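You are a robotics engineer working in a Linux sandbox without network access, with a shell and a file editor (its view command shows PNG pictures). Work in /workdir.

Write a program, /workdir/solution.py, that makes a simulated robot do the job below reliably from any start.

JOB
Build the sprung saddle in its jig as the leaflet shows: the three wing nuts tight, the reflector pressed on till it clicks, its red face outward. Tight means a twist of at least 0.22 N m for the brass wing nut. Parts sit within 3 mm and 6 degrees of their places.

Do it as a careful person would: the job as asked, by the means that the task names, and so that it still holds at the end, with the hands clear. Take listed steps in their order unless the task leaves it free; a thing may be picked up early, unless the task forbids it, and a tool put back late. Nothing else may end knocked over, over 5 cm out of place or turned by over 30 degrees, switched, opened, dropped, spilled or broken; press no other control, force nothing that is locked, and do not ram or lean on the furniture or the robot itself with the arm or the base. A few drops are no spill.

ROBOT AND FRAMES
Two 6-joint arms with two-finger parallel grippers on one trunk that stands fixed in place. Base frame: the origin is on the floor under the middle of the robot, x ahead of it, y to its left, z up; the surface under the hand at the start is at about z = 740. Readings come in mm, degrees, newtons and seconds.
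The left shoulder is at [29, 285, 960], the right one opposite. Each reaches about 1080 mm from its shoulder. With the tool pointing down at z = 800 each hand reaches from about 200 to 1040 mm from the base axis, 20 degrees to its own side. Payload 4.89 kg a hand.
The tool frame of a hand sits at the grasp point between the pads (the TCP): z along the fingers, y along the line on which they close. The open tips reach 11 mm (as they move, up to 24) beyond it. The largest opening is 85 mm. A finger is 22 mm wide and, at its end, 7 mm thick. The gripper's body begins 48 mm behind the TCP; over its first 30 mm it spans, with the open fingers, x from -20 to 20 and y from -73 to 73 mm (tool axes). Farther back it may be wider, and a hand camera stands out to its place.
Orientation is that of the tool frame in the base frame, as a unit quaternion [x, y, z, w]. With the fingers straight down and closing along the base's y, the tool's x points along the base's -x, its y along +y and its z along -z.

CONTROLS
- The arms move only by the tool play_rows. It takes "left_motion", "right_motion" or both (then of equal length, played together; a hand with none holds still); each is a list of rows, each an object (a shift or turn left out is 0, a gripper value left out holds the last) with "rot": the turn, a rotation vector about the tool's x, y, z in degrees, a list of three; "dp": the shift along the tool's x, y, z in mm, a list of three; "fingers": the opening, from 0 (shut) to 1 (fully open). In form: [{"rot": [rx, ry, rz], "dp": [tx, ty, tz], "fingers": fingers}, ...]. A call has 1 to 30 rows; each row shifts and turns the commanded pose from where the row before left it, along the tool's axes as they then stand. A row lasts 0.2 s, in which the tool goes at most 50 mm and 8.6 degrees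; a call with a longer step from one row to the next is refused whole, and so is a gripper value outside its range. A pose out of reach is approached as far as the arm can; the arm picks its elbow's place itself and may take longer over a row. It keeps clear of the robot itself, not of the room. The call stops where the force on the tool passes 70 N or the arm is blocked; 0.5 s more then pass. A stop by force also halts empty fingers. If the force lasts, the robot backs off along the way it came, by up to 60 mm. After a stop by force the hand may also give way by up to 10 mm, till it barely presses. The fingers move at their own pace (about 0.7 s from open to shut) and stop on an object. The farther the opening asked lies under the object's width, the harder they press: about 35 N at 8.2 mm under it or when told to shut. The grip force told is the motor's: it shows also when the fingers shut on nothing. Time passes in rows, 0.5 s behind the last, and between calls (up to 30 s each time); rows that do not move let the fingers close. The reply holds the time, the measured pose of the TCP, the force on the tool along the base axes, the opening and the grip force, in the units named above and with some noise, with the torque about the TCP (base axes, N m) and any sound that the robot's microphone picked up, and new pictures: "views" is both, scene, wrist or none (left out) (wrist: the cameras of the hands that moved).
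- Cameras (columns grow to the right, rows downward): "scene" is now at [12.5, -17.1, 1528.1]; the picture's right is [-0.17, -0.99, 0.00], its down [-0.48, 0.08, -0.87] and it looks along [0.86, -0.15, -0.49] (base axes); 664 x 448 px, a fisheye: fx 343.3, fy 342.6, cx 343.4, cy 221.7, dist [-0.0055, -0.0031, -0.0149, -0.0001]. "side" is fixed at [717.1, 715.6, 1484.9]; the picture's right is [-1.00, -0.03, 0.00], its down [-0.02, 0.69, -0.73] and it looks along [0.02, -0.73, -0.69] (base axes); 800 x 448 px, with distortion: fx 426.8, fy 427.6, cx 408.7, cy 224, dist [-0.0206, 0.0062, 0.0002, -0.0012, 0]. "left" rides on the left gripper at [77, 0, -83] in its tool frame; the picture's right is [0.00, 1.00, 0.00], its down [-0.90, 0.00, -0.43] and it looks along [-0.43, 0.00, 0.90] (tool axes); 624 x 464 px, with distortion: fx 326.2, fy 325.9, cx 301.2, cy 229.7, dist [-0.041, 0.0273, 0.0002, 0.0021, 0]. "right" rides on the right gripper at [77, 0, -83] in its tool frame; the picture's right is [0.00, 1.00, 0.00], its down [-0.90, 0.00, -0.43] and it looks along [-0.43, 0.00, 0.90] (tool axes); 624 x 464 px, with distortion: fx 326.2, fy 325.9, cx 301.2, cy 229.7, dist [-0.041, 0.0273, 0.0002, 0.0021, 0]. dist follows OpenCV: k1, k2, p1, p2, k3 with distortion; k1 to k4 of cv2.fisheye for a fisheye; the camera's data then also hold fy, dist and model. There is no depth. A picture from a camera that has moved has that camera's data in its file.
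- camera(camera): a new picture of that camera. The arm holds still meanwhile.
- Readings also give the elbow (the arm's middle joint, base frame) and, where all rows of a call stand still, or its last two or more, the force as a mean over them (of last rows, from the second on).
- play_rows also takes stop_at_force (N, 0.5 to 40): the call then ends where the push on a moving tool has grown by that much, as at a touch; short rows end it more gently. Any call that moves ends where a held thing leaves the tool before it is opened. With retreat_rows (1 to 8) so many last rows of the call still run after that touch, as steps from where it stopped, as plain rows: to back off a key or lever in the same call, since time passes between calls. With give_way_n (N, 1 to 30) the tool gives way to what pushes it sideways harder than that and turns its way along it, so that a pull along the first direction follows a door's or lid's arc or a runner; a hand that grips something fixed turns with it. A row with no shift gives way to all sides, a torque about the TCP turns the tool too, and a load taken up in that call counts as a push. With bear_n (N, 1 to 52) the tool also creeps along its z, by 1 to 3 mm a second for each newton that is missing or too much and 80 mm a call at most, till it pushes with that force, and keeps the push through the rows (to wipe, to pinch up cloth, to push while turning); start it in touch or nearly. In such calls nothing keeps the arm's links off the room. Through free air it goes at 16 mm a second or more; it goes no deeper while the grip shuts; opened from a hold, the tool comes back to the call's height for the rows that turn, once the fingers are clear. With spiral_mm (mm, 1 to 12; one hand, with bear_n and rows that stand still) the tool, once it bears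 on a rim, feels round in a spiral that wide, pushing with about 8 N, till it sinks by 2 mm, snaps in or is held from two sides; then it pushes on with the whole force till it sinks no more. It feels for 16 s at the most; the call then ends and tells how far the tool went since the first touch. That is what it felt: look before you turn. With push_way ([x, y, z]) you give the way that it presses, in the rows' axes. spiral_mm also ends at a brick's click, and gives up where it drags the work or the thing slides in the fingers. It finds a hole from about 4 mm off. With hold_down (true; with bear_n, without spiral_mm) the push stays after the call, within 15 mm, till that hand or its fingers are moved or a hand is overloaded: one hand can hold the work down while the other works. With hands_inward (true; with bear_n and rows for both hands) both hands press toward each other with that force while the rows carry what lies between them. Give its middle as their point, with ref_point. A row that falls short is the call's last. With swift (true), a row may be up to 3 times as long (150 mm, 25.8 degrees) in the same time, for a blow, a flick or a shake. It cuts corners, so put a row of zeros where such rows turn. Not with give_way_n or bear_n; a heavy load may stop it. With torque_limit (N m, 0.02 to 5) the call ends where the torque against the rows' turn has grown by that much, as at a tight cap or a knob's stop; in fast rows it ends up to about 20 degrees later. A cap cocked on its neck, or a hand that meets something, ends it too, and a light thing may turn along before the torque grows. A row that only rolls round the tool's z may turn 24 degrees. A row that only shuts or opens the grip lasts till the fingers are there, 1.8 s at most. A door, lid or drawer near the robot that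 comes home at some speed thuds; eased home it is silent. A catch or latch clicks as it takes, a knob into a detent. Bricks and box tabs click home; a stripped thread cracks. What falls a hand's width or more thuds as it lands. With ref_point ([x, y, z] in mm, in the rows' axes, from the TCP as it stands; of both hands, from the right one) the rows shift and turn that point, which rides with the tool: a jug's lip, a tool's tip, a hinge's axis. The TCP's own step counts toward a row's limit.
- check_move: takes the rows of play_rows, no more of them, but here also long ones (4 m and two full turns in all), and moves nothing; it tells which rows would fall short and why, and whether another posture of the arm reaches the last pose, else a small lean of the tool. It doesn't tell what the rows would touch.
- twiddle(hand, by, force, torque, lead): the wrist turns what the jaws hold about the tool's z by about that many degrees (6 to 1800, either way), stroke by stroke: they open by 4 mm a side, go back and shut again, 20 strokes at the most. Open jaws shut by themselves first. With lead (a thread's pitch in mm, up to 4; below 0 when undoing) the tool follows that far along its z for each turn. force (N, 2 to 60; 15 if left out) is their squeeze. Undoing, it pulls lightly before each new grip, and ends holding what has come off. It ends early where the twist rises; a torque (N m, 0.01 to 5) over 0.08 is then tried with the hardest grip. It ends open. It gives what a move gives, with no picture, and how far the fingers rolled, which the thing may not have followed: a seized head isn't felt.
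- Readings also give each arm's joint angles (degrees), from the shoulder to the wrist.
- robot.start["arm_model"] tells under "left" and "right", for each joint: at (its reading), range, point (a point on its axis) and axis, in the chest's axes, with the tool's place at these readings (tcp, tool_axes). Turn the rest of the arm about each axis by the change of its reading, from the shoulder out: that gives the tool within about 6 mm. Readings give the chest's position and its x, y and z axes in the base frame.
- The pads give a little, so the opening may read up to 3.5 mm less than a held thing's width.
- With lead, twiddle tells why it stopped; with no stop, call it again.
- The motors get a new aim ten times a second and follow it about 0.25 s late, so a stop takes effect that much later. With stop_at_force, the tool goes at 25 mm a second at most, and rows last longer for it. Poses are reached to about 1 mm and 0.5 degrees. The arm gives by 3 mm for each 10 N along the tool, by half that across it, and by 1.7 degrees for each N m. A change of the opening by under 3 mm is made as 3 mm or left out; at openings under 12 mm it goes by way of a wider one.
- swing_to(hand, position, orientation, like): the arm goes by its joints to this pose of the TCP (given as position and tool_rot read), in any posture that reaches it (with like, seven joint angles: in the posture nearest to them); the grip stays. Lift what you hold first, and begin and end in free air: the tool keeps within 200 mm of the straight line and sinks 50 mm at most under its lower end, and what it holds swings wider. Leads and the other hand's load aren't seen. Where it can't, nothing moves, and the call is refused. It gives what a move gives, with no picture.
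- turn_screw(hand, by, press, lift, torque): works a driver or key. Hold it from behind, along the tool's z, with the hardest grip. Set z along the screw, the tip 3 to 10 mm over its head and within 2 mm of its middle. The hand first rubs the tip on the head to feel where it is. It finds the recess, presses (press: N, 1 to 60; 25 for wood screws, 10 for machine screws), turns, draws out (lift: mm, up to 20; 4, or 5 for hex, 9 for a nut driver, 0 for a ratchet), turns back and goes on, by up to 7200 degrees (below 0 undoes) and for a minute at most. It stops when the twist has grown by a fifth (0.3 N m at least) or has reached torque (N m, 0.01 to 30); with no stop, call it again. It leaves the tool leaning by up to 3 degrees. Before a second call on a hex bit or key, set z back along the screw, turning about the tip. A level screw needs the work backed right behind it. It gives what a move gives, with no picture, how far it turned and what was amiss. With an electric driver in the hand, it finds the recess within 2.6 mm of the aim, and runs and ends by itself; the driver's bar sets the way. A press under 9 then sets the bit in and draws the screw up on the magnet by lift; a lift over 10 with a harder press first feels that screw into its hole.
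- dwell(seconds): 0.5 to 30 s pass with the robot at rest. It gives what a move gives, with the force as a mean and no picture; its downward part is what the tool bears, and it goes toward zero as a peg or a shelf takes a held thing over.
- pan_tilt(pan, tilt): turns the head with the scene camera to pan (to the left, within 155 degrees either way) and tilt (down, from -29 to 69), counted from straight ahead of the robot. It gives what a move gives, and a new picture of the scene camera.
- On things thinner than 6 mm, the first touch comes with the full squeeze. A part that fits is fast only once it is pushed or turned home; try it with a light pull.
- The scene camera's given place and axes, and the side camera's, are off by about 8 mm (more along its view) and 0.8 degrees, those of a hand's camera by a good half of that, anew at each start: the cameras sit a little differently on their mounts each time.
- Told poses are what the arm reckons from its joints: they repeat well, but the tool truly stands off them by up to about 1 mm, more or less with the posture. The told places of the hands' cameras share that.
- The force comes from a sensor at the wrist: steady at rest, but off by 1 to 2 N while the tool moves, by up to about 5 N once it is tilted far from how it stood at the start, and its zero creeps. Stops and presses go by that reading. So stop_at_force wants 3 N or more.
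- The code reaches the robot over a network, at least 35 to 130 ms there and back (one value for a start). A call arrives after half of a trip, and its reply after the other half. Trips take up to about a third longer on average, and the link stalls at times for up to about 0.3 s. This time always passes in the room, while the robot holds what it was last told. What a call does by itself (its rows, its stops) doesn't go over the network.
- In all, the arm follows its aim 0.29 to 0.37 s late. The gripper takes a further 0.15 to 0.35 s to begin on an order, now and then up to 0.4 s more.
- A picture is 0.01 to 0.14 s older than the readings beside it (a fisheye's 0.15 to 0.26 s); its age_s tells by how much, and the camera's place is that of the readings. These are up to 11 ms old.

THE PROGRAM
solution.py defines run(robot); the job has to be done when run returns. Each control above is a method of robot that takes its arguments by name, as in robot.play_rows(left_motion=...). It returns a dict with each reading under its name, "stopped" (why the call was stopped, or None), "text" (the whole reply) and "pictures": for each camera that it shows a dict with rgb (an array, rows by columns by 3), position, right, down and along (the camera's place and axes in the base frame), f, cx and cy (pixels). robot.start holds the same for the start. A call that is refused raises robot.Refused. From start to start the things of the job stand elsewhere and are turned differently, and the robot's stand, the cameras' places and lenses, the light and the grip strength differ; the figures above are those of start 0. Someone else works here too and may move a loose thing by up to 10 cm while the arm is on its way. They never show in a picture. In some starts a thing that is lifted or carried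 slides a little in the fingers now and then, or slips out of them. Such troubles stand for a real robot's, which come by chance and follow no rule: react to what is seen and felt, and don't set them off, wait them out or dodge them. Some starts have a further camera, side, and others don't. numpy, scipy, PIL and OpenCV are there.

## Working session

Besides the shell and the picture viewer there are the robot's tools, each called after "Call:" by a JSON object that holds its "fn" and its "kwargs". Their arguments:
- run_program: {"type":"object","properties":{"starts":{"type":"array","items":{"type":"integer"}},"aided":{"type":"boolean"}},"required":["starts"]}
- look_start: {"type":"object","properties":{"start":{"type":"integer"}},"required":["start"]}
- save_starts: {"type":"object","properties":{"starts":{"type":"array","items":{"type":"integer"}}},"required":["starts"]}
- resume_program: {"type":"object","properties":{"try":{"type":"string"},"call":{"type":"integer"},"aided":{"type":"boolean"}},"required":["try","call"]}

Start 0 reads:
time_s: 0.0
left_position: [629.5, 152.2, 1037.6]
left_tool_rot: [0.0, 1.0, 0.0, 0.0]
left_wrist_force: [0.0, 0.0, 0.0]
left_ft_torque: [0.0, 0.0, 0.0]
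left_width: 85.2
left_grip_force: 0.0
left_joint angles: [12.9, 18.1, 0.0, 84.3, 102.4, 90.0, 12.9]
left_elbow: [187.1, 384.1, 1364.1]
right_position: [669.4, -307.3, 1024.7]
right_tool_rot: [0.0, 1.0, 0.0, 0.0]
right_wrist_force: [0.0, 0.0, 0.0]
right_ft_torque: [0.0, 0.0, 0.0]
right_width: 85.2
right_grip_force: 0.1
right_joint angles: [-2.0, 17.2, 0.0, 87.5, 104.7, 90.0, -2.0]
right_elbow: [186.0, -417.0, 1366.0]
chest position: [0.2, -0.0, 960.0]
chest axes: [[1.0, 0.0004, 0.0], [-0.0004, 1.0, 0.0], [0.0, 0.0, 1.0]]
head pan, tilt: [-9.8, 29.0]
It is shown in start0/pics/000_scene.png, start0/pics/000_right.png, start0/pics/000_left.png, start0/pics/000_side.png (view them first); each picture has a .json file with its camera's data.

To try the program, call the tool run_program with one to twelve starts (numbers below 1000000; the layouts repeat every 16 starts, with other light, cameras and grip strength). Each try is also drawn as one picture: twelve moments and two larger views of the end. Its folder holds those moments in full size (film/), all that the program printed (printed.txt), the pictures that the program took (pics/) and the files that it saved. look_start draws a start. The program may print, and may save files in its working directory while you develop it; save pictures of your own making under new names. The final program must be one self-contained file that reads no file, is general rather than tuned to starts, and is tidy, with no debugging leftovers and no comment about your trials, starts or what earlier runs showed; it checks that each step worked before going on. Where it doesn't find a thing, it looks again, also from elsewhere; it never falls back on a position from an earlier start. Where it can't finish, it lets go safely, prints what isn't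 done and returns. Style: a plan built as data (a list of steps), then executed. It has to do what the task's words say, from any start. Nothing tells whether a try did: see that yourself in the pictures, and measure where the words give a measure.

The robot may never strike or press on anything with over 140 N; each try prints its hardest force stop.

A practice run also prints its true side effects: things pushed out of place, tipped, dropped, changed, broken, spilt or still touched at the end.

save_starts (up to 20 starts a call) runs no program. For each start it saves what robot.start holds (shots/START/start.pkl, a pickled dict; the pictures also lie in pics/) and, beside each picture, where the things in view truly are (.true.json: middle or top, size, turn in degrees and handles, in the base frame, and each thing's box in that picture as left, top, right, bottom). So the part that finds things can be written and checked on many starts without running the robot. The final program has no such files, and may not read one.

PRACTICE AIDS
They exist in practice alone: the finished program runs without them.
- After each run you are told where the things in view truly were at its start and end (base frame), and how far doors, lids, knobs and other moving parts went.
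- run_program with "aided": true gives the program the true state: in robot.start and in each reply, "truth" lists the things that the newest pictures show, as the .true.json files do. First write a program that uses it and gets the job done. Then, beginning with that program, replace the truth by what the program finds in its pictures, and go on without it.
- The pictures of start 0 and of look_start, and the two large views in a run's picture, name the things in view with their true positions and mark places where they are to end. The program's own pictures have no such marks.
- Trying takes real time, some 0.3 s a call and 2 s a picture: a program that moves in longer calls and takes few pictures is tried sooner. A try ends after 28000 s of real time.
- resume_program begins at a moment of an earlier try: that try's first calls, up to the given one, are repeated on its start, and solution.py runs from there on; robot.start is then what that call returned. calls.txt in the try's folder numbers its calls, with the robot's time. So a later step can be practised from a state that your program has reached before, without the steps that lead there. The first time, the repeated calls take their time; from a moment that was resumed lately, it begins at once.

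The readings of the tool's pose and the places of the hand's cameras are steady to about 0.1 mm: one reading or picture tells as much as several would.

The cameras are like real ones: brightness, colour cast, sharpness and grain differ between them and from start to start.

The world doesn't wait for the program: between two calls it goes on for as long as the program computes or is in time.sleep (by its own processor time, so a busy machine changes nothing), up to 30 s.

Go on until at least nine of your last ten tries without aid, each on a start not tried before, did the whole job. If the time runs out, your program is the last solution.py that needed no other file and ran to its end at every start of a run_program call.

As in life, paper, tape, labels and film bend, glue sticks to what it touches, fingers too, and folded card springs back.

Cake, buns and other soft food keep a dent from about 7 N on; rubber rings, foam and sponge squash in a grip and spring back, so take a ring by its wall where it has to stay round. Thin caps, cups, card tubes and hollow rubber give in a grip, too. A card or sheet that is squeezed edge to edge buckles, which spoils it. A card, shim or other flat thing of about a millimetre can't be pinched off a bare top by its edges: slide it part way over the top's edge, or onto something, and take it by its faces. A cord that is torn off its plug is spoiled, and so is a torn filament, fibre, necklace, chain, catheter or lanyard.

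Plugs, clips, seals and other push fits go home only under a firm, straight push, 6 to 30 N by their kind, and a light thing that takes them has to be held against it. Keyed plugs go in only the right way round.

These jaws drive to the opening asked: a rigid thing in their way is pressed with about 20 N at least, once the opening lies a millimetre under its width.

```bash
cd /workdir; ls -laR . | head -50; cat start0/pics/*.json; nproc; free -g
```

```text
.:
total 16
drwxr-xr-x  4 agent agent 4096 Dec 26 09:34 .
drwxr-xr-x 22 root  root  4096 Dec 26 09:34 ..
drwxr-xr-x  2 agent agent 4096 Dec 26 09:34 pics
drwxr-xr-x  3 agent agent 4096 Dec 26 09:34 start0

./pics:
total 8
drwxr-xr-x 2 agent agent 4096 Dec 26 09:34 .
drwxr-xr-x 4 agent agent 4096 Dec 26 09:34 ..

./start0:
total 12
drwxr-xr-x 3 agent agent 4096 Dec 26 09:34 .
drwxr-xr-x 4 agent agent 4096 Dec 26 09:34 ..
drwxr-xr-x 2 agent agent 4096 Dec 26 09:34 pics

./start0/pics:
total 1500
drwxr-xr-x 2 agent agent   4096 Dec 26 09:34 .
drwxr-xr-x 3 agent agent   4096 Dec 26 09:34 ..
-rw-r--r-- 1 agent agent    265 Jan  1  1970 000_left.json
-rw-r--r-- 1 agent agent 337724 Jan  1  1970 000_left.png
-rw-r--r-- 1 agent agent    271 Jan  1  1970 000_right.json
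-rw-r--r-- 1 agent agent 330342 Jan  1  1970 000_right.png
-rw-r--r-- 1 agent agent    275 Jan  1  1970 000_scene.json
-rw-r--r-- 1 agent agent 416773 Jan  1  1970 000_scene.png
-rw-r--r-- 1 agent agent    276 Jan  1  1970 000_side.json
-rw-r--r-- 1 agent agent 421848 Jan  1  1970 000_side.png
{"position": [552.0, 151.7, 1120.6], "right": [-0.0011, 1.0, -0.0], "down": [0.9024, 0.001, 0.431], "along": [0.431, 0.0005, -0.9024], "f": 326.2, "cx": 301.2, "cy": 229.7, "fy": 325.9, "dist": [-0.041, 0.0273, 0.0002, 0.0021, 0], "model": "radial", "age_s": 0.015}{"position": [591.4, -306.4, 1107.6], "right": [-0.0006, 1.0, 0.0003], "down": [0.9022, 0.0004, 0.4313], "along": [0.4313, 0.0006, -0.9022], "f": 326.2, "cx": 301.2, "cy": 229.7, "fy": 325.9, "dist": [-0.041, 0.0273, 0.0002, 0.0021, 0], "model": "radial", "age_s": 0.021}{"position": [12.5, -17.1, 1528.1], "right": [-0.1702, -0.9854, 0.0], "down": [-0.4783, 0.0826, -0.8743], "along": [0.8615, -0.1488, -0.4854], "f": 343.3, "cx": 343.4, "cy": 221.7, "fy": 342.6, "dist": [-0.0055, -0.0031, -0.0149, -0.0001], "model": "fisheye", "age_s": 0.192}{"position": [717.1, 715.6, 1484.9], "right": [-0.9996, -0.0283, 0.0], "down": [-0.0194, 0.6856, -0.7277], "along": [0.0206, -0.7275, -0.6858], "f": 426.8, "cx": 408.7, "cy": 224.0, "fy": 427.6, "dist": [-0.0206, 0.0062, 0.0002, -0.0012, 0], "model": "radial", "age_s": 0.022}2
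               total        used        free      shared  buff/cache   available
Mem:               3           0           3           0           0           3
Swap:              0           0           0
```

View /workdir/start0/pics/000_scene.png

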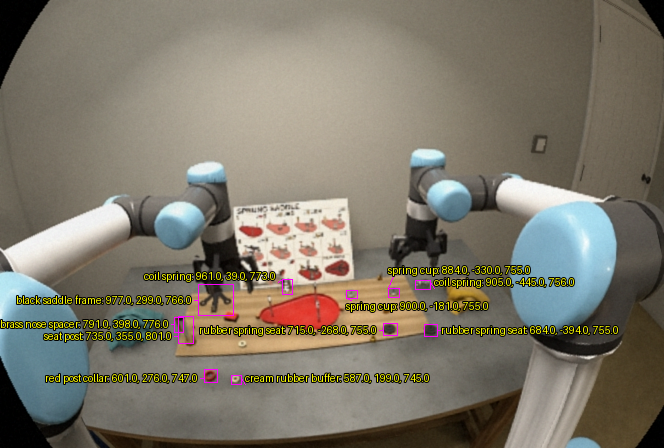

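View /workdir/start0/pics/000_right.png

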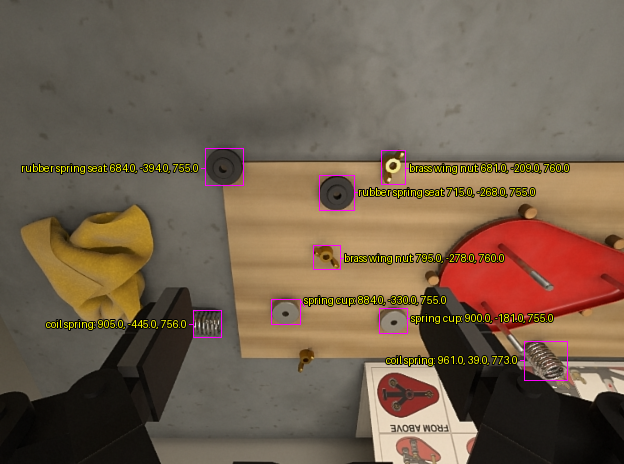

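View /workdir/start0/pics/000_left.png

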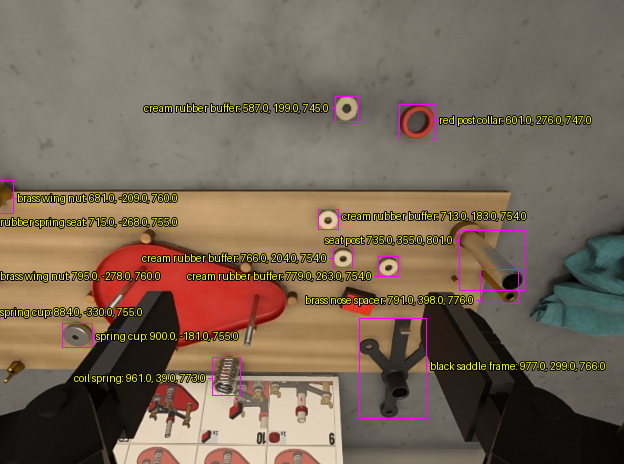

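View /workdir/start0/pics/000_side.png

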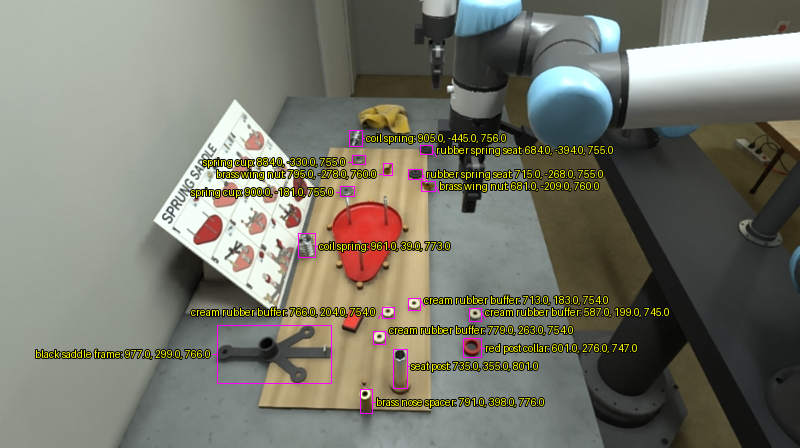

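Call:
{"fn": "save_starts", "kwargs": {"starts": [0,1,2,3,4,5,6,7,8,9,10,11,12,13,14,15]}}

```text
shots/0: start.pkl, pics/000_scene.true.json, pics/000_right.true.json, pics/000_left.true.json, pics/000_side.true.json
shots/1: start.pkl, pics/000_scene.true.json, pics/000_right.true.json, pics/000_left.true.json, pics/000_side.true.json
shots/2: start.pkl, pics/000_scene.true.json, pics/000_right.true.json, pics/000_left.true.json, pics/000_side.true.json
shots/3: start.pkl, pics/000_scene.true.json, pics/000_right.true.json, pics/000_left.true.json, pics/000_side.true.json
shots/4: start.pkl, pics/000_scene.true.json, pics/000_right.true.json, pics/000_left.true.json, pics/000_side.true.json
shots/5: start.pkl, pics/000_scene.true.json, pics/000_right.true.json, pics/000_left.true.json, pics/000_side.true.json
shots/6: start.pkl, pics/000_scene.true.json, pics/000_right.true.json, pics/000_left.true.json, pics/000_side.true.json
shots/7: start.pkl, pics/000_scene.true.json, pics/000_right.true.json, pics/000_left.true.json, pics/000_side.true.json
shots/8: start.pkl, pics/000_scene.true.json, pics/000_right.true.json, pics/000_left.true.json, pics/000_side.true.json
shots/9: start.pkl, pics/000_scene.true.json, pics/000_right.true.json, pics/000_left.true.json, pics/000_side.true.json
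shots/10: start.pkl, pics/000_scene.true.json, pics/000_right.true.json, pics/000_left.true.json, pics/000_side.true.json
shots/11: start.pkl, pics/000_scene.true.json, pics/000_right.true.json, pics/000_left.true.json, pics/000_side.true.json
shots/12: start.pkl, pics/000_scene.true.json, pics/000_right.true.json, pics/000_left.true.json, pics/000_side.true.json
shots/13: start.pkl, pics/000_scene.true.json, pics/000_right.true.json, pics/000_left.true.json, pics/000_side.true.json
shots/14: start.pkl, pics/000_scene.true.json, pics/000_right.true.json, pics/000_left.true.json, pics/000_side.true.json
shots/15: start.pkl, pics/000_scene.true.json, pics/000_right.true.json, pics/000_left.true.json, pics/000_side.true.json
```

```bash
cd /workdir; ls -la shots/0 shots/0/pics; for c in scene left right side; do echo $c; cat shots/0/pics/000_$c.true.json; echo; done; python3 -c "
import pickle
d=pickle.load(open('shots/0/start.pkl','rb'))
for k,v in d.items():
    if k=='pictures':
        for c,p in v.items():
            print(c,{a:(b.shape if hasattr(b,'shape') else b) for a,b in p.items()})
    else: print(k,':',v)
"; python3 -V; pip list 2>/dev/null
```

```text
shots/0:
total 3636
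drwxr-xr-x  3 agent agent    4096 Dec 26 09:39 .
drwxr-xr-x 18 agent agent    4096 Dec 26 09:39 ..
drwxr-xr-x  2 agent agent    4096 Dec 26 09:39 pics
-rw-r--r--  1 agent agent 3710351 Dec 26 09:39 start.pkl

shots/0/pics:
total 1520
drwxr-xr-x 2 agent agent   4096 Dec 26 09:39 .
drwxr-xr-x 3 agent agent   4096 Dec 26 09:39 ..
-rw-r--r-- 1 agent agent    265 Jan  1  1970 000_left.json
-rw-r--r-- 1 agent agent 328058 Jan  1  1970 000_left.png
-rw-r--r-- 1 agent agent   2759 Jan  1  1970 000_left.true.json
-rw-r--r-- 1 agent agent    271 Jan  1  1970 000_right.json
-rw-r--r-- 1 agent agent 335879 Jan  1  1970 000_right.png
-rw-r--r-- 1 agent agent   2590 Jan  1  1970 000_right.true.json
-rw-r--r-- 1 agent agent    275 Jan  1  1970 000_scene.json
-rw-r--r-- 1 agent agent 422180 Jan  1  1970 000_scene.png
-rw-r--r-- 1 agent agent   2677 Jan  1  1970 000_scene.true.json
-rw-r--r-- 1 agent agent    276 Jan  1  1970 000_side.json
-rw-r--r-- 1 agent agent 416249 Jan  1  1970 000_side.png
-rw-r--r-- 1 agent agent   2822 Jan  1  1970 000_side.true.json
scene
{"time_s": 0.0, "things": [{"name": "rubber spring seat", "centre": [684.0, -394.0, 755.0], "size": [40.0, 40.0, 13.0], "yaw": 118.0, "tilt": 0, "foot_top_z": [749.0, 762.0], "box": [424, 324, 437, 336]}, {"name": "coil spring", "centre": [961.0, 39.0, 773.0], "size": [34.0, 34.0, 48.0], "yaw": -87.0, "tilt": 0, "foot_top_z": [749.0, 797.0], "box": [282, 279, 292, 294]}, {"name": "spring cup", "centre": [900.0, -181.0, 755.0], "size": [38.0, 38.0, 12.0], "yaw": -42.0, "tilt": 0, "foot_top_z": [749.0, 761.0], "box": [346, 290, 357, 298]}, {"name": "rubber spring seat", "centre": [715.0, -268.0, 755.0], "size": [40.0, 40.0, 13.0], "yaw": 57.0, "tilt": 0, "foot_top_z": [749.0, 762.0], "box": [383, 323, 397, 335]}, {"name": "coil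 spring", "centre": [905.0, -445.0, 756.0], "size": [34.0, 34.0, 48.0], "yaw": -6.0, "tilt": 90, "foot_top_z": [736.0, 777.0], "box": [415, 280, 430, 289]}, {"name": "spring cup", "centre": [884.0, -330.0, 755.0], "size": [38.0, 38.0, 12.0], "yaw": 50.0, "tilt": 0, "foot_top_z": [749.0, 761.0], "box": [388, 288, 399, 297]}, {"name": "cream rubber buffer", "centre": [713.0, 183.0, 754.0], "size": [24.0, 23.0, 10.0], "yaw": -124.0, "tilt": 0, "foot_top_z": [749.0, 759.0]}, {"name": "cream rubber buffer", "centre": [587.0, 199.0, 745.0], "size": [24.0, 23.0, 10.0], "yaw": 24.0, "tilt": 0, "foot_top_z": [740.0, 750.0], "box": [231, 375, 241, 384]}, {"name": "cream rubber buffer", "centre": [766.0, 204.0, 754.0], "size": [24.0, 23.0, 10.0], "yaw": 77.0, "tilt": 0, "foot_top_z": [749.0, 759.0]}, {"name": "cream rubber buffer", "centre": [779.0, 263.0, 754.0], "size": [24.0, 23.0, 10.0], "yaw": -100.0, "tilt": 0, "foot_top_z": [749.0, 759.0]}, {"name": "brass nose spacer", "centre": [791.0, 398.0, 776.0], "size": [18.0, 17.0, 54.0], "yaw": -102.0, "tilt": 0, "foot_top_z": [749.0, 803.0], "box": [174, 317, 183, 332]}, {"name": "black saddle frame", "centre": [977.0, 299.0, 766.0], "size": [216.0, 119.0, 34.0], "yaw": -179.0, "tilt": 0, "foot_top_z": [749.0, 783.0], "box": [198, 284, 233, 315]}, {"name": "seat post", "centre": [735.0, 355.0, 801.0], "size": [22.0, 22.0, 105.0], "yaw": -90.0, "tilt": 0, "foot_top_z": [749.0, 854.0], "box": [178, 316, 193, 343]}, {"name": "red post collar", "centre": [601.0, 276.0, 747.0], "size": [34.0, 32.0, 14.0], "yaw": 140.0, "tilt": 0, "foot_top_z": [740.0, 754.0], "box": [204, 369, 217, 382]}, {"name": "brass wing nut", "centre": [681.0, -209.0, 760.0], "size": [38.0, 19.0, 22.0], "yaw": -21.0, "tilt": 0, "foot_top_z": [749.0, 771.0]}, {"name":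 "brass wing nut", "centre": [795.0, -278.0, 760.0], "size": [38.0, 19.0, 22.0], "yaw": -126.0, "tilt": 0, "foot_top_z": [749.0, 771.0]}]}
left
{"time_s": 0.0, "things": [{"name": "rubber spring seat", "centre": [684.0, -394.0, 755.0], "size": [40.0, 40.0, 13.0], "yaw": 118.0, "tilt": 0, "foot_top_z": [749.0, 762.0]}, {"name": "coil spring", "centre": [961.0, 39.0, 773.0], "size": [34.0, 34.0, 48.0], "yaw": -87.0, "tilt": 0, "foot_top_z": [749.0, 797.0], "box": [212, 357, 240, 395]}, {"name": "spring cup", "centre": [900.0, -181.0, 755.0], "size": [38.0, 38.0, 12.0], "yaw": -42.0, "tilt": 0, "foot_top_z": [749.0, 761.0], "box": [62, 323, 92, 347]}, {"name": "rubber spring seat", "centre": [715.0, -268.0, 755.0], "size": [40.0, 40.0, 13.0], "yaw": 57.0, "tilt": 0, "foot_top_z": [749.0, 762.0], "box": [-21, 212, -15, 231]}, {"name": "coil spring", "centre": [905.0, -445.0, 756.0], "size": [34.0, 34.0, 48.0], "yaw": -6.0, "tilt": 90, "foot_top_z": [736.0, 777.0]}, {"name": "spring cup", "centre": [884.0, -330.0, 755.0], "size": [38.0, 38.0, 12.0], "yaw": 50.0, "tilt": 0, "foot_top_z": [749.0, 761.0], "box": [-21, 317, -11, 338]}, {"name": "cream rubber buffer", "centre": [713.0, 183.0, 754.0], "size": [24.0, 23.0, 10.0], "yaw": -124.0, "tilt": 0, "foot_top_z": [749.0, 759.0], "box": [318, 209, 338, 229]}, {"name": "cream rubber buffer", "centre": [587.0, 199.0, 745.0], "size": [24.0, 23.0, 10.0], "yaw": 24.0, "tilt": 0, "foot_top_z": [740.0, 750.0], "box": [335, 96, 358, 121]}, {"name": "cream rubber buffer", "centre": [766.0, 204.0, 754.0], "size": [24.0, 23.0, 10.0], "yaw": 77.0, "tilt": 0, "foot_top_z": [749.0, 759.0], "box": [333, 247, 352, 267]}, {"name": "cream rubber buffer", "centre": [779.0, 263.0, 754.0], "size": [24.0, 23.0, 10.0], "yaw": -100.0, "tilt": 0, "foot_top_z":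 [749.0, 759.0], "box": [378, 256, 398, 276]}, {"name": "brass nose spacer", "centre": [791.0, 398.0, 776.0], "size": [18.0, 17.0, 54.0], "yaw": -102.0, "tilt": 0, "foot_top_z": [749.0, 803.0], "box": [480, 269, 518, 303]}, {"name": "black saddle frame", "centre": [977.0, 299.0, 766.0], "size": [216.0, 119.0, 34.0], "yaw": -179.0, "tilt": 0, "foot_top_z": [749.0, 783.0], "box": [359, 318, 426, 418]}, {"name": "seat post", "centre": [735.0, 355.0, 801.0], "size": [22.0, 22.0, 105.0], "yaw": -90.0, "tilt": 0, "foot_top_z": [749.0, 854.0], "box": [459, 230, 524, 290]}, {"name": "red post collar", "centre": [601.0, 276.0, 747.0], "size": [34.0, 32.0, 14.0], "yaw": 140.0, "tilt": 0, "foot_top_z": [740.0, 754.0], "box": [399, 104, 435, 139]}, {"name": "brass wing nut", "centre": [681.0, -209.0, 760.0], "size": [38.0, 19.0, 22.0], "yaw": -21.0, "tilt": 0, "foot_top_z": [749.0, 771.0], "box": [-14, 180, 13, 213]}, {"name": "brass wing nut", "centre": [795.0, -278.0, 760.0], "size": [38.0, 19.0, 22.0], "yaw": -126.0, "tilt": 0, "foot_top_z": [749.0, 771.0], "box": [-21, 266, -4, 288]}]}
right
{"time_s": 0.0, "things": [{"name": "rubber spring seat", "centre": [684.0, -394.0, 755.0], "size": [40.0, 40.0, 13.0], "yaw": 118.0, "tilt": 0, "foot_top_z": [749.0, 762.0], "box": [205, 148, 243, 185]}, {"name": "coil spring", "centre": [961.0, 39.0, 773.0], "size": [34.0, 34.0, 48.0], "yaw": -87.0, "tilt": 0, "foot_top_z": [749.0, 797.0], "box": [524, 341, 567, 380]}, {"name": "spring cup", "centre": [900.0, -181.0, 755.0], "size": [38.0, 38.0, 12.0], "yaw": -42.0, "tilt": 0, "foot_top_z": [749.0, 761.0], "box": [379, 308, 407, 333]}, {"name": "rubber spring seat", "centre": [715.0, -268.0, 755.0], "size": [40.0, 40.0, 13.0], "yaw": 57.0, "tilt": 0, "foot_top_z": [749.0, 762.0], "box": [319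, 175, 354, 210]}, {"name": "coil spring", "centre": [905.0, -445.0, 756.0], "size": [34.0, 34.0, 48.0], "yaw": -6.0, "tilt": 90, "foot_top_z": [736.0, 777.0], "box": [193, 310, 221, 337]}, {"name": "spring cup", "centre": [884.0, -330.0, 755.0], "size": [38.0, 38.0, 12.0], "yaw": 50.0, "tilt": 0, "foot_top_z": [749.0, 761.0], "box": [271, 299, 300, 324]}, {"name": "cream rubber buffer", "centre": [713.0, 183.0, 754.0], "size": [24.0, 23.0, 10.0], "yaw": -124.0, "tilt": 0, "foot_top_z": [749.0, 759.0]}, {"name": "cream rubber buffer", "centre": [587.0, 199.0, 745.0], "size": [24.0, 23.0, 10.0], "yaw": 24.0, "tilt": 0, "foot_top_z": [740.0, 750.0]}, {"name": "cream rubber buffer", "centre": [766.0, 204.0, 754.0], "size": [24.0, 23.0, 10.0], "yaw": 77.0, "tilt": 0, "foot_top_z": [749.0, 759.0]}, {"name": "cream rubber buffer", "centre": [779.0, 263.0, 754.0], "size": [24.0, 23.0, 10.0], "yaw": -100.0, "tilt": 0, "foot_top_z": [749.0, 759.0]}, {"name": "brass nose spacer", "centre": [791.0, 398.0, 776.0], "size": [18.0, 17.0, 54.0], "yaw": -102.0, "tilt": 0, "foot_top_z": [749.0, 803.0]}, {"name": "black saddle frame", "centre": [977.0, 299.0, 766.0], "size": [216.0, 119.0, 34.0], "yaw": -179.0, "tilt": 0, "foot_top_z": [749.0, 783.0]}, {"name": "seat post", "centre": [735.0, 355.0, 801.0], "size": [22.0, 22.0, 105.0], "yaw": -90.0, "tilt": 0, "foot_top_z": [749.0, 854.0]}, {"name": "red post collar", "centre": [601.0, 276.0, 747.0], "size": [34.0, 32.0, 14.0], "yaw": 140.0, "tilt": 0, "foot_top_z": [740.0, 754.0]}, {"name": "brass wing nut", "centre": [681.0, -209.0, 760.0], "size": [38.0, 19.0, 22.0], "yaw": -21.0, "tilt": 0, "foot_top_z": [749.0, 771.0], "box": [381, 150, 405, 184]}, {"name": "brass wing nut", "centre": [795.0, -278.0, 760.0], "size": [38.0, 19.0, 22.0],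 "yaw": -126.0, "tilt": 0, "foot_top_z": [749.0, 771.0], "box": [313, 245, 340, 269]}]}
side
{"time_s": 0.0, "things": [{"name": "rubber spring seat", "centre": [684.0, -394.0, 755.0], "size": [40.0, 40.0, 13.0], "yaw": 118.0, "tilt": 0, "foot_top_z": [749.0, 762.0], "box": [420, 145, 432, 154]}, {"name": "coil spring", "centre": [961.0, 39.0, 773.0], "size": [34.0, 34.0, 48.0], "yaw": -87.0, "tilt": 0, "foot_top_z": [749.0, 797.0], "box": [298, 233, 315, 257]}, {"name": "spring cup", "centre": [900.0, -181.0, 755.0], "size": [38.0, 38.0, 12.0], "yaw": -42.0, "tilt": 0, "foot_top_z": [749.0, 761.0], "box": [340, 186, 354, 196]}, {"name": "rubber spring seat", "centre": [715.0, -268.0, 755.0], "size": [40.0, 40.0, 13.0], "yaw": 57.0, "tilt": 0, "foot_top_z": [749.0, 762.0], "box": [408, 169, 422, 179]}, {"name": "coil spring", "centre": [905.0, -445.0, 756.0], "size": [34.0, 34.0, 48.0], "yaw": -6.0, "tilt": 90, "foot_top_z": [736.0, 777.0], "box": [349, 130, 362, 146]}, {"name": "spring cup", "centre": [884.0, -330.0, 755.0], "size": [38.0, 38.0, 12.0], "yaw": 50.0, "tilt": 0, "foot_top_z": [749.0, 761.0], "box": [352, 155, 365, 164]}, {"name": "cream rubber buffer", "centre": [713.0, 183.0, 754.0], "size": [24.0, 23.0, 10.0], "yaw": -124.0, "tilt": 0, "foot_top_z": [749.0, 759.0], "box": [408, 298, 420, 310]}, {"name": "cream rubber buffer", "centre": [587.0, 199.0, 745.0], "size": [24.0, 23.0, 10.0], "yaw": 24.0, "tilt": 0, "foot_top_z": [740.0, 750.0], "box": [469, 308, 481, 321]}, {"name": "cream rubber buffer", "centre": [766.0, 204.0, 754.0], "size": [24.0, 23.0, 10.0], "yaw": 77.0, "tilt": 0, "foot_top_z": [749.0, 759.0], "box": [382, 307, 394, 318]}, {"name": "cream rubber buffer", "centre": [779.0, 263.0, 754.0], "size": [24.0, 23.0, 10.0], "yaw": -100.0, "tilt":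 0, "foot_top_z": [749.0, 759.0], "box": [373, 331, 385, 344]}, {"name": "brass nose spacer", "centre": [791.0, 398.0, 776.0], "size": [18.0, 17.0, 54.0], "yaw": -102.0, "tilt": 0, "foot_top_z": [749.0, 803.0], "box": [360, 389, 372, 413]}, {"name": "black saddle frame", "centre": [977.0, 299.0, 766.0], "size": [216.0, 119.0, 34.0], "yaw": -179.0, "tilt": 0, "foot_top_z": [749.0, 783.0], "box": [217, 325, 331, 383]}, {"name": "seat post", "centre": [735.0, 355.0, 801.0], "size": [22.0, 22.0, 105.0], "yaw": -90.0, "tilt": 0, "foot_top_z": [749.0, 854.0], "box": [393, 349, 407, 388]}, {"name": "red post collar", "centre": [601.0, 276.0, 747.0], "size": [34.0, 32.0, 14.0], "yaw": 140.0, "tilt": 0, "foot_top_z": [740.0, 754.0], "box": [463, 338, 481, 357]}, {"name": "brass wing nut", "centre": [681.0, -209.0, 760.0], "size": [38.0, 19.0, 22.0], "yaw": -21.0, "tilt": 0, "foot_top_z": [749.0, 771.0], "box": [421, 181, 435, 191]}, {"name": "brass wing nut", "centre": [795.0, -278.0, 760.0], "size": [38.0, 19.0, 22.0], "yaw": -126.0, "tilt": 0, "foot_top_z": [749.0, 771.0], "box": [383, 163, 392, 175]}]}
stopped : None
text : time_s: 0.0
left_position: [629.5, 152.2, 1037.6]
left_tool_rot: [0.0, 1.0, 0.0, 0.0]
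left_wrist_force: [0.0, 0.0, 0.0]
left_ft_torque: [0.0, 0.0, 0.0]
left_width: 85.2
left_grip_force: 0.0
left_joint angles: [12.9, 18.1, 0.0, 84.3, 102.4, 90.0, 12.9]
left_elbow: [187.1, 384.1, 1364.1]
right_position: [669.4, -307.3, 1024.7]
right_tool_rot: [0.0, 1.0, 0.0, 0.0]
right_wrist_force: [0.0, 0.0, 0.0]
right_ft_torque: [0.0, 0.0, 0.0]
right_width: 85.2
right_grip_force: 0.1
right_joint angles: [-2.0, 17.2, 0.0, 87.5, 104.7, 90.0, -2.0]
right_elbow: [186.0, -417.0, 1366.0]
chest position: [0.2, -0.0, 960.0]
chest axes: [[1.0, 0.0004, 0.0], [-0.0004, 1.0, 0.0], [0.0, 0.0, 1.0]]
head pan, tilt: [-9.8, 29.0]
time_s : 0.0
left_position : [629.5, 152.2, 1037.6]
left_tool_rot : [0.0, 1.0, 0.0, 0.0]
left_wrist_force : [0.0, 0.0, 0.0]
left_ft_torque : [0.0, 0.0, 0.0]
left_width : 85.2
left_grip_force : 0.0
left_joint angles : [12.9, 18.1, 0.0, 84.3, 102.4, 90.0, 12.9]
left_elbow : [187.1, 384.1, 1364.1]
right_position : [669.4, -307.3, 1024.7]
right_tool_rot : [0.0, 1.0, 0.0, 0.0]
right_wrist_force : [0.0, 0.0, 0.0]
right_ft_torque : [0.0, 0.0, 0.0]
right_width : 85.2
right_grip_force : 0.1
right_joint angles : [-2.0, 17.2, 0.0, 87.5, 104.7, 90.0, -2.0]
right_elbow : [186.0, -417.0, 1366.0]
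chest position : [0.2, -0.0, 960.0]
chest axes : [[1.0, 0.0004, 0.0], [-0.0004, 1.0, 0.0], [0.0, 0.0, 1.0]]
head pan, tilt : [-9.8, 29.0]
scene {'position': (3,), 'right': (3,), 'down': (3,), 'along': (3,), 'f': 343.3, 'cx': 343.4, 'cy': 221.7, 'fy': 342.6, 'dist': (4,), 'model': 'fisheye', 'age_s': 0.192, 'rgb': (448, 664, 3)}
right {'position': (3,), 'right': (3,), 'down': (3,), 'along': (3,), 'f': 326.2, 'cx': 301.2, 'cy': 229.7, 'fy': 325.9, 'dist': (5,), 'model': 'radial', 'age_s': 0.021, 'rgb': (464, 624, 3)}
left {'position': (3,), 'right': (3,), 'down': (3,), 'along': (3,), 'f': 326.2, 'cx': 301.2, 'cy': 229.7, 'fy': 325.9, 'dist': (5,), 'model': 'radial', 'age_s': 0.015, 'rgb': (464, 624, 3)}
side {'position': (3,), 'right': (3,), 'down': (3,), 'along': (3,), 'f': 426.8, 'cx': 408.7, 'cy': 224.0, 'fy': 427.6, 'dist': (5,), 'model': 'radial', 'age_s': 0.022, 'rgb': (448, 800, 3)}
arm_model : {'left': {'at': [12.9, 18.1, 0.0, 84.3, 102.41, 89.98, 12.91], 'range': [[-170.0, 170.0], [-95.0, 112.0], [0.0, 0.0], [2.0, 164.0], [-66.0, 273.0], [-170.0, 170.0], [-175.0, 175.0]], 'point': [[60.0, 420.0, 0.0], [29.2, 285.5, 0.0], [29.2, 285.5, 0.0], [187.2, 383.7, 404.0], [560.3, 298.2, 319.8], [532.0, 174.4, 319.8], [629.5, 152.1, 219.8]], 'axis': [[0.0, 0.0, -1.0], [0.2232, 0.9748, 0.0], [0.0, 0.0, 0.0], [0.2232, 0.9748, 0.0], [-0.2232, -0.9748, 0.0], [0.9748, -0.2232, 0.0001], [0.0, 0.0003, 1.0]], 'slides': [False, False, False, False, False, False, False], 'tcp': [629.5, 152.0, 77.7], 'tool_axes': [[-1.0, -0.0002, 0.0], [-0.0002, 1.0, -0.0003], [0.0, -0.0003, -1.0]]}, 'right': {'at': [-2.03, 17.17, 0.0, 87.53, 104.72, 90.01, -2.02], 'range': [[-170.0, 170.0], [-95.0, 112.0], [0.0, 0.0], [2.0, 164.0], [-66.0, 273.0], [-170.0, 170.0], [-175.0, 175.0]], 'point': [[60.0, -420.0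, 0.0], [64.9, -282.1, 0.0], [64.9, -282.1, 0.0], [185.6, -417.4, 406.1], [564.6, -430.8, 306.6], [569.1, -303.9, 306.6], [669.0, -307.5, 206.6]], 'axis': [[0.0, 0.0, 1.0], [0.0354, 0.9994, 0.0], [0.0, 0.0, 0.0], [0.0354, 0.9994, 0.0], [-0.0354, -0.9994, 0.0], [-0.9994, 0.0354, -0.0002], [0.0002, -0.0002, -1.0]], 'slides': [False, False, False, False, False, False, False], 'tcp': [669.1, -307.5, 64.6], 'tool_axes': [[-1.0, 0.0, -0.0002], [0.0, 1.0, -0.0002], [0.0002, -0.0002, -1.0]]}}
Python 3.13.15
```

```bash
cd /workdir; mkdir -p tmp; python3 -c "
import numpy, scipy, cv2, PIL; print(numpy.__version__, scipy.__version__, cv2.__version__, PIL.__version__)
import pkgutil; print(sorted(m.name for m in pkgutil.iter_modules() if 'site-packages' in str(m.module_finder)))
"; which gcc g++ cc clang; python3 - <<'E'
from PIL import Image
for k in range(0,16,4):
    im=Image.new('RGB',(1600,896))
    for i in range(4):
        im.paste(Image.open(f'shots/{k+i}/pics/000_side.png'),((i%2)*800,(i//2)*448))
    im.save(f'tmp/side_{k}.png')
E
```

```text
2.3.5 1.16.1 4.12.0 12.3.0
['OpenGL', 'PIL', 'absl', 'etils', 'fsspec', 'glfw', 'importlib_resources', 'mujoco', 'numpy', 'scipy', 'typing_extensions', 'zipp']which: no gcc in (/usr/local/sbin:/usr/local/bin:/usr/sbin:/usr/bin:/sbin:/bin)
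which: no g++ in (/usr/local/sbin:/usr/local/bin:/usr/sbin:/usr/bin:/sbin:/bin)
which: no cc in (/usr/local/sbin:/usr/local/bin:/usr/sbin:/usr/bin:/sbin:/bin)
which: no clang in (/usr/local/sbin:/usr/local/bin:/usr/sbin:/usr/bin:/sbin:/bin)
```

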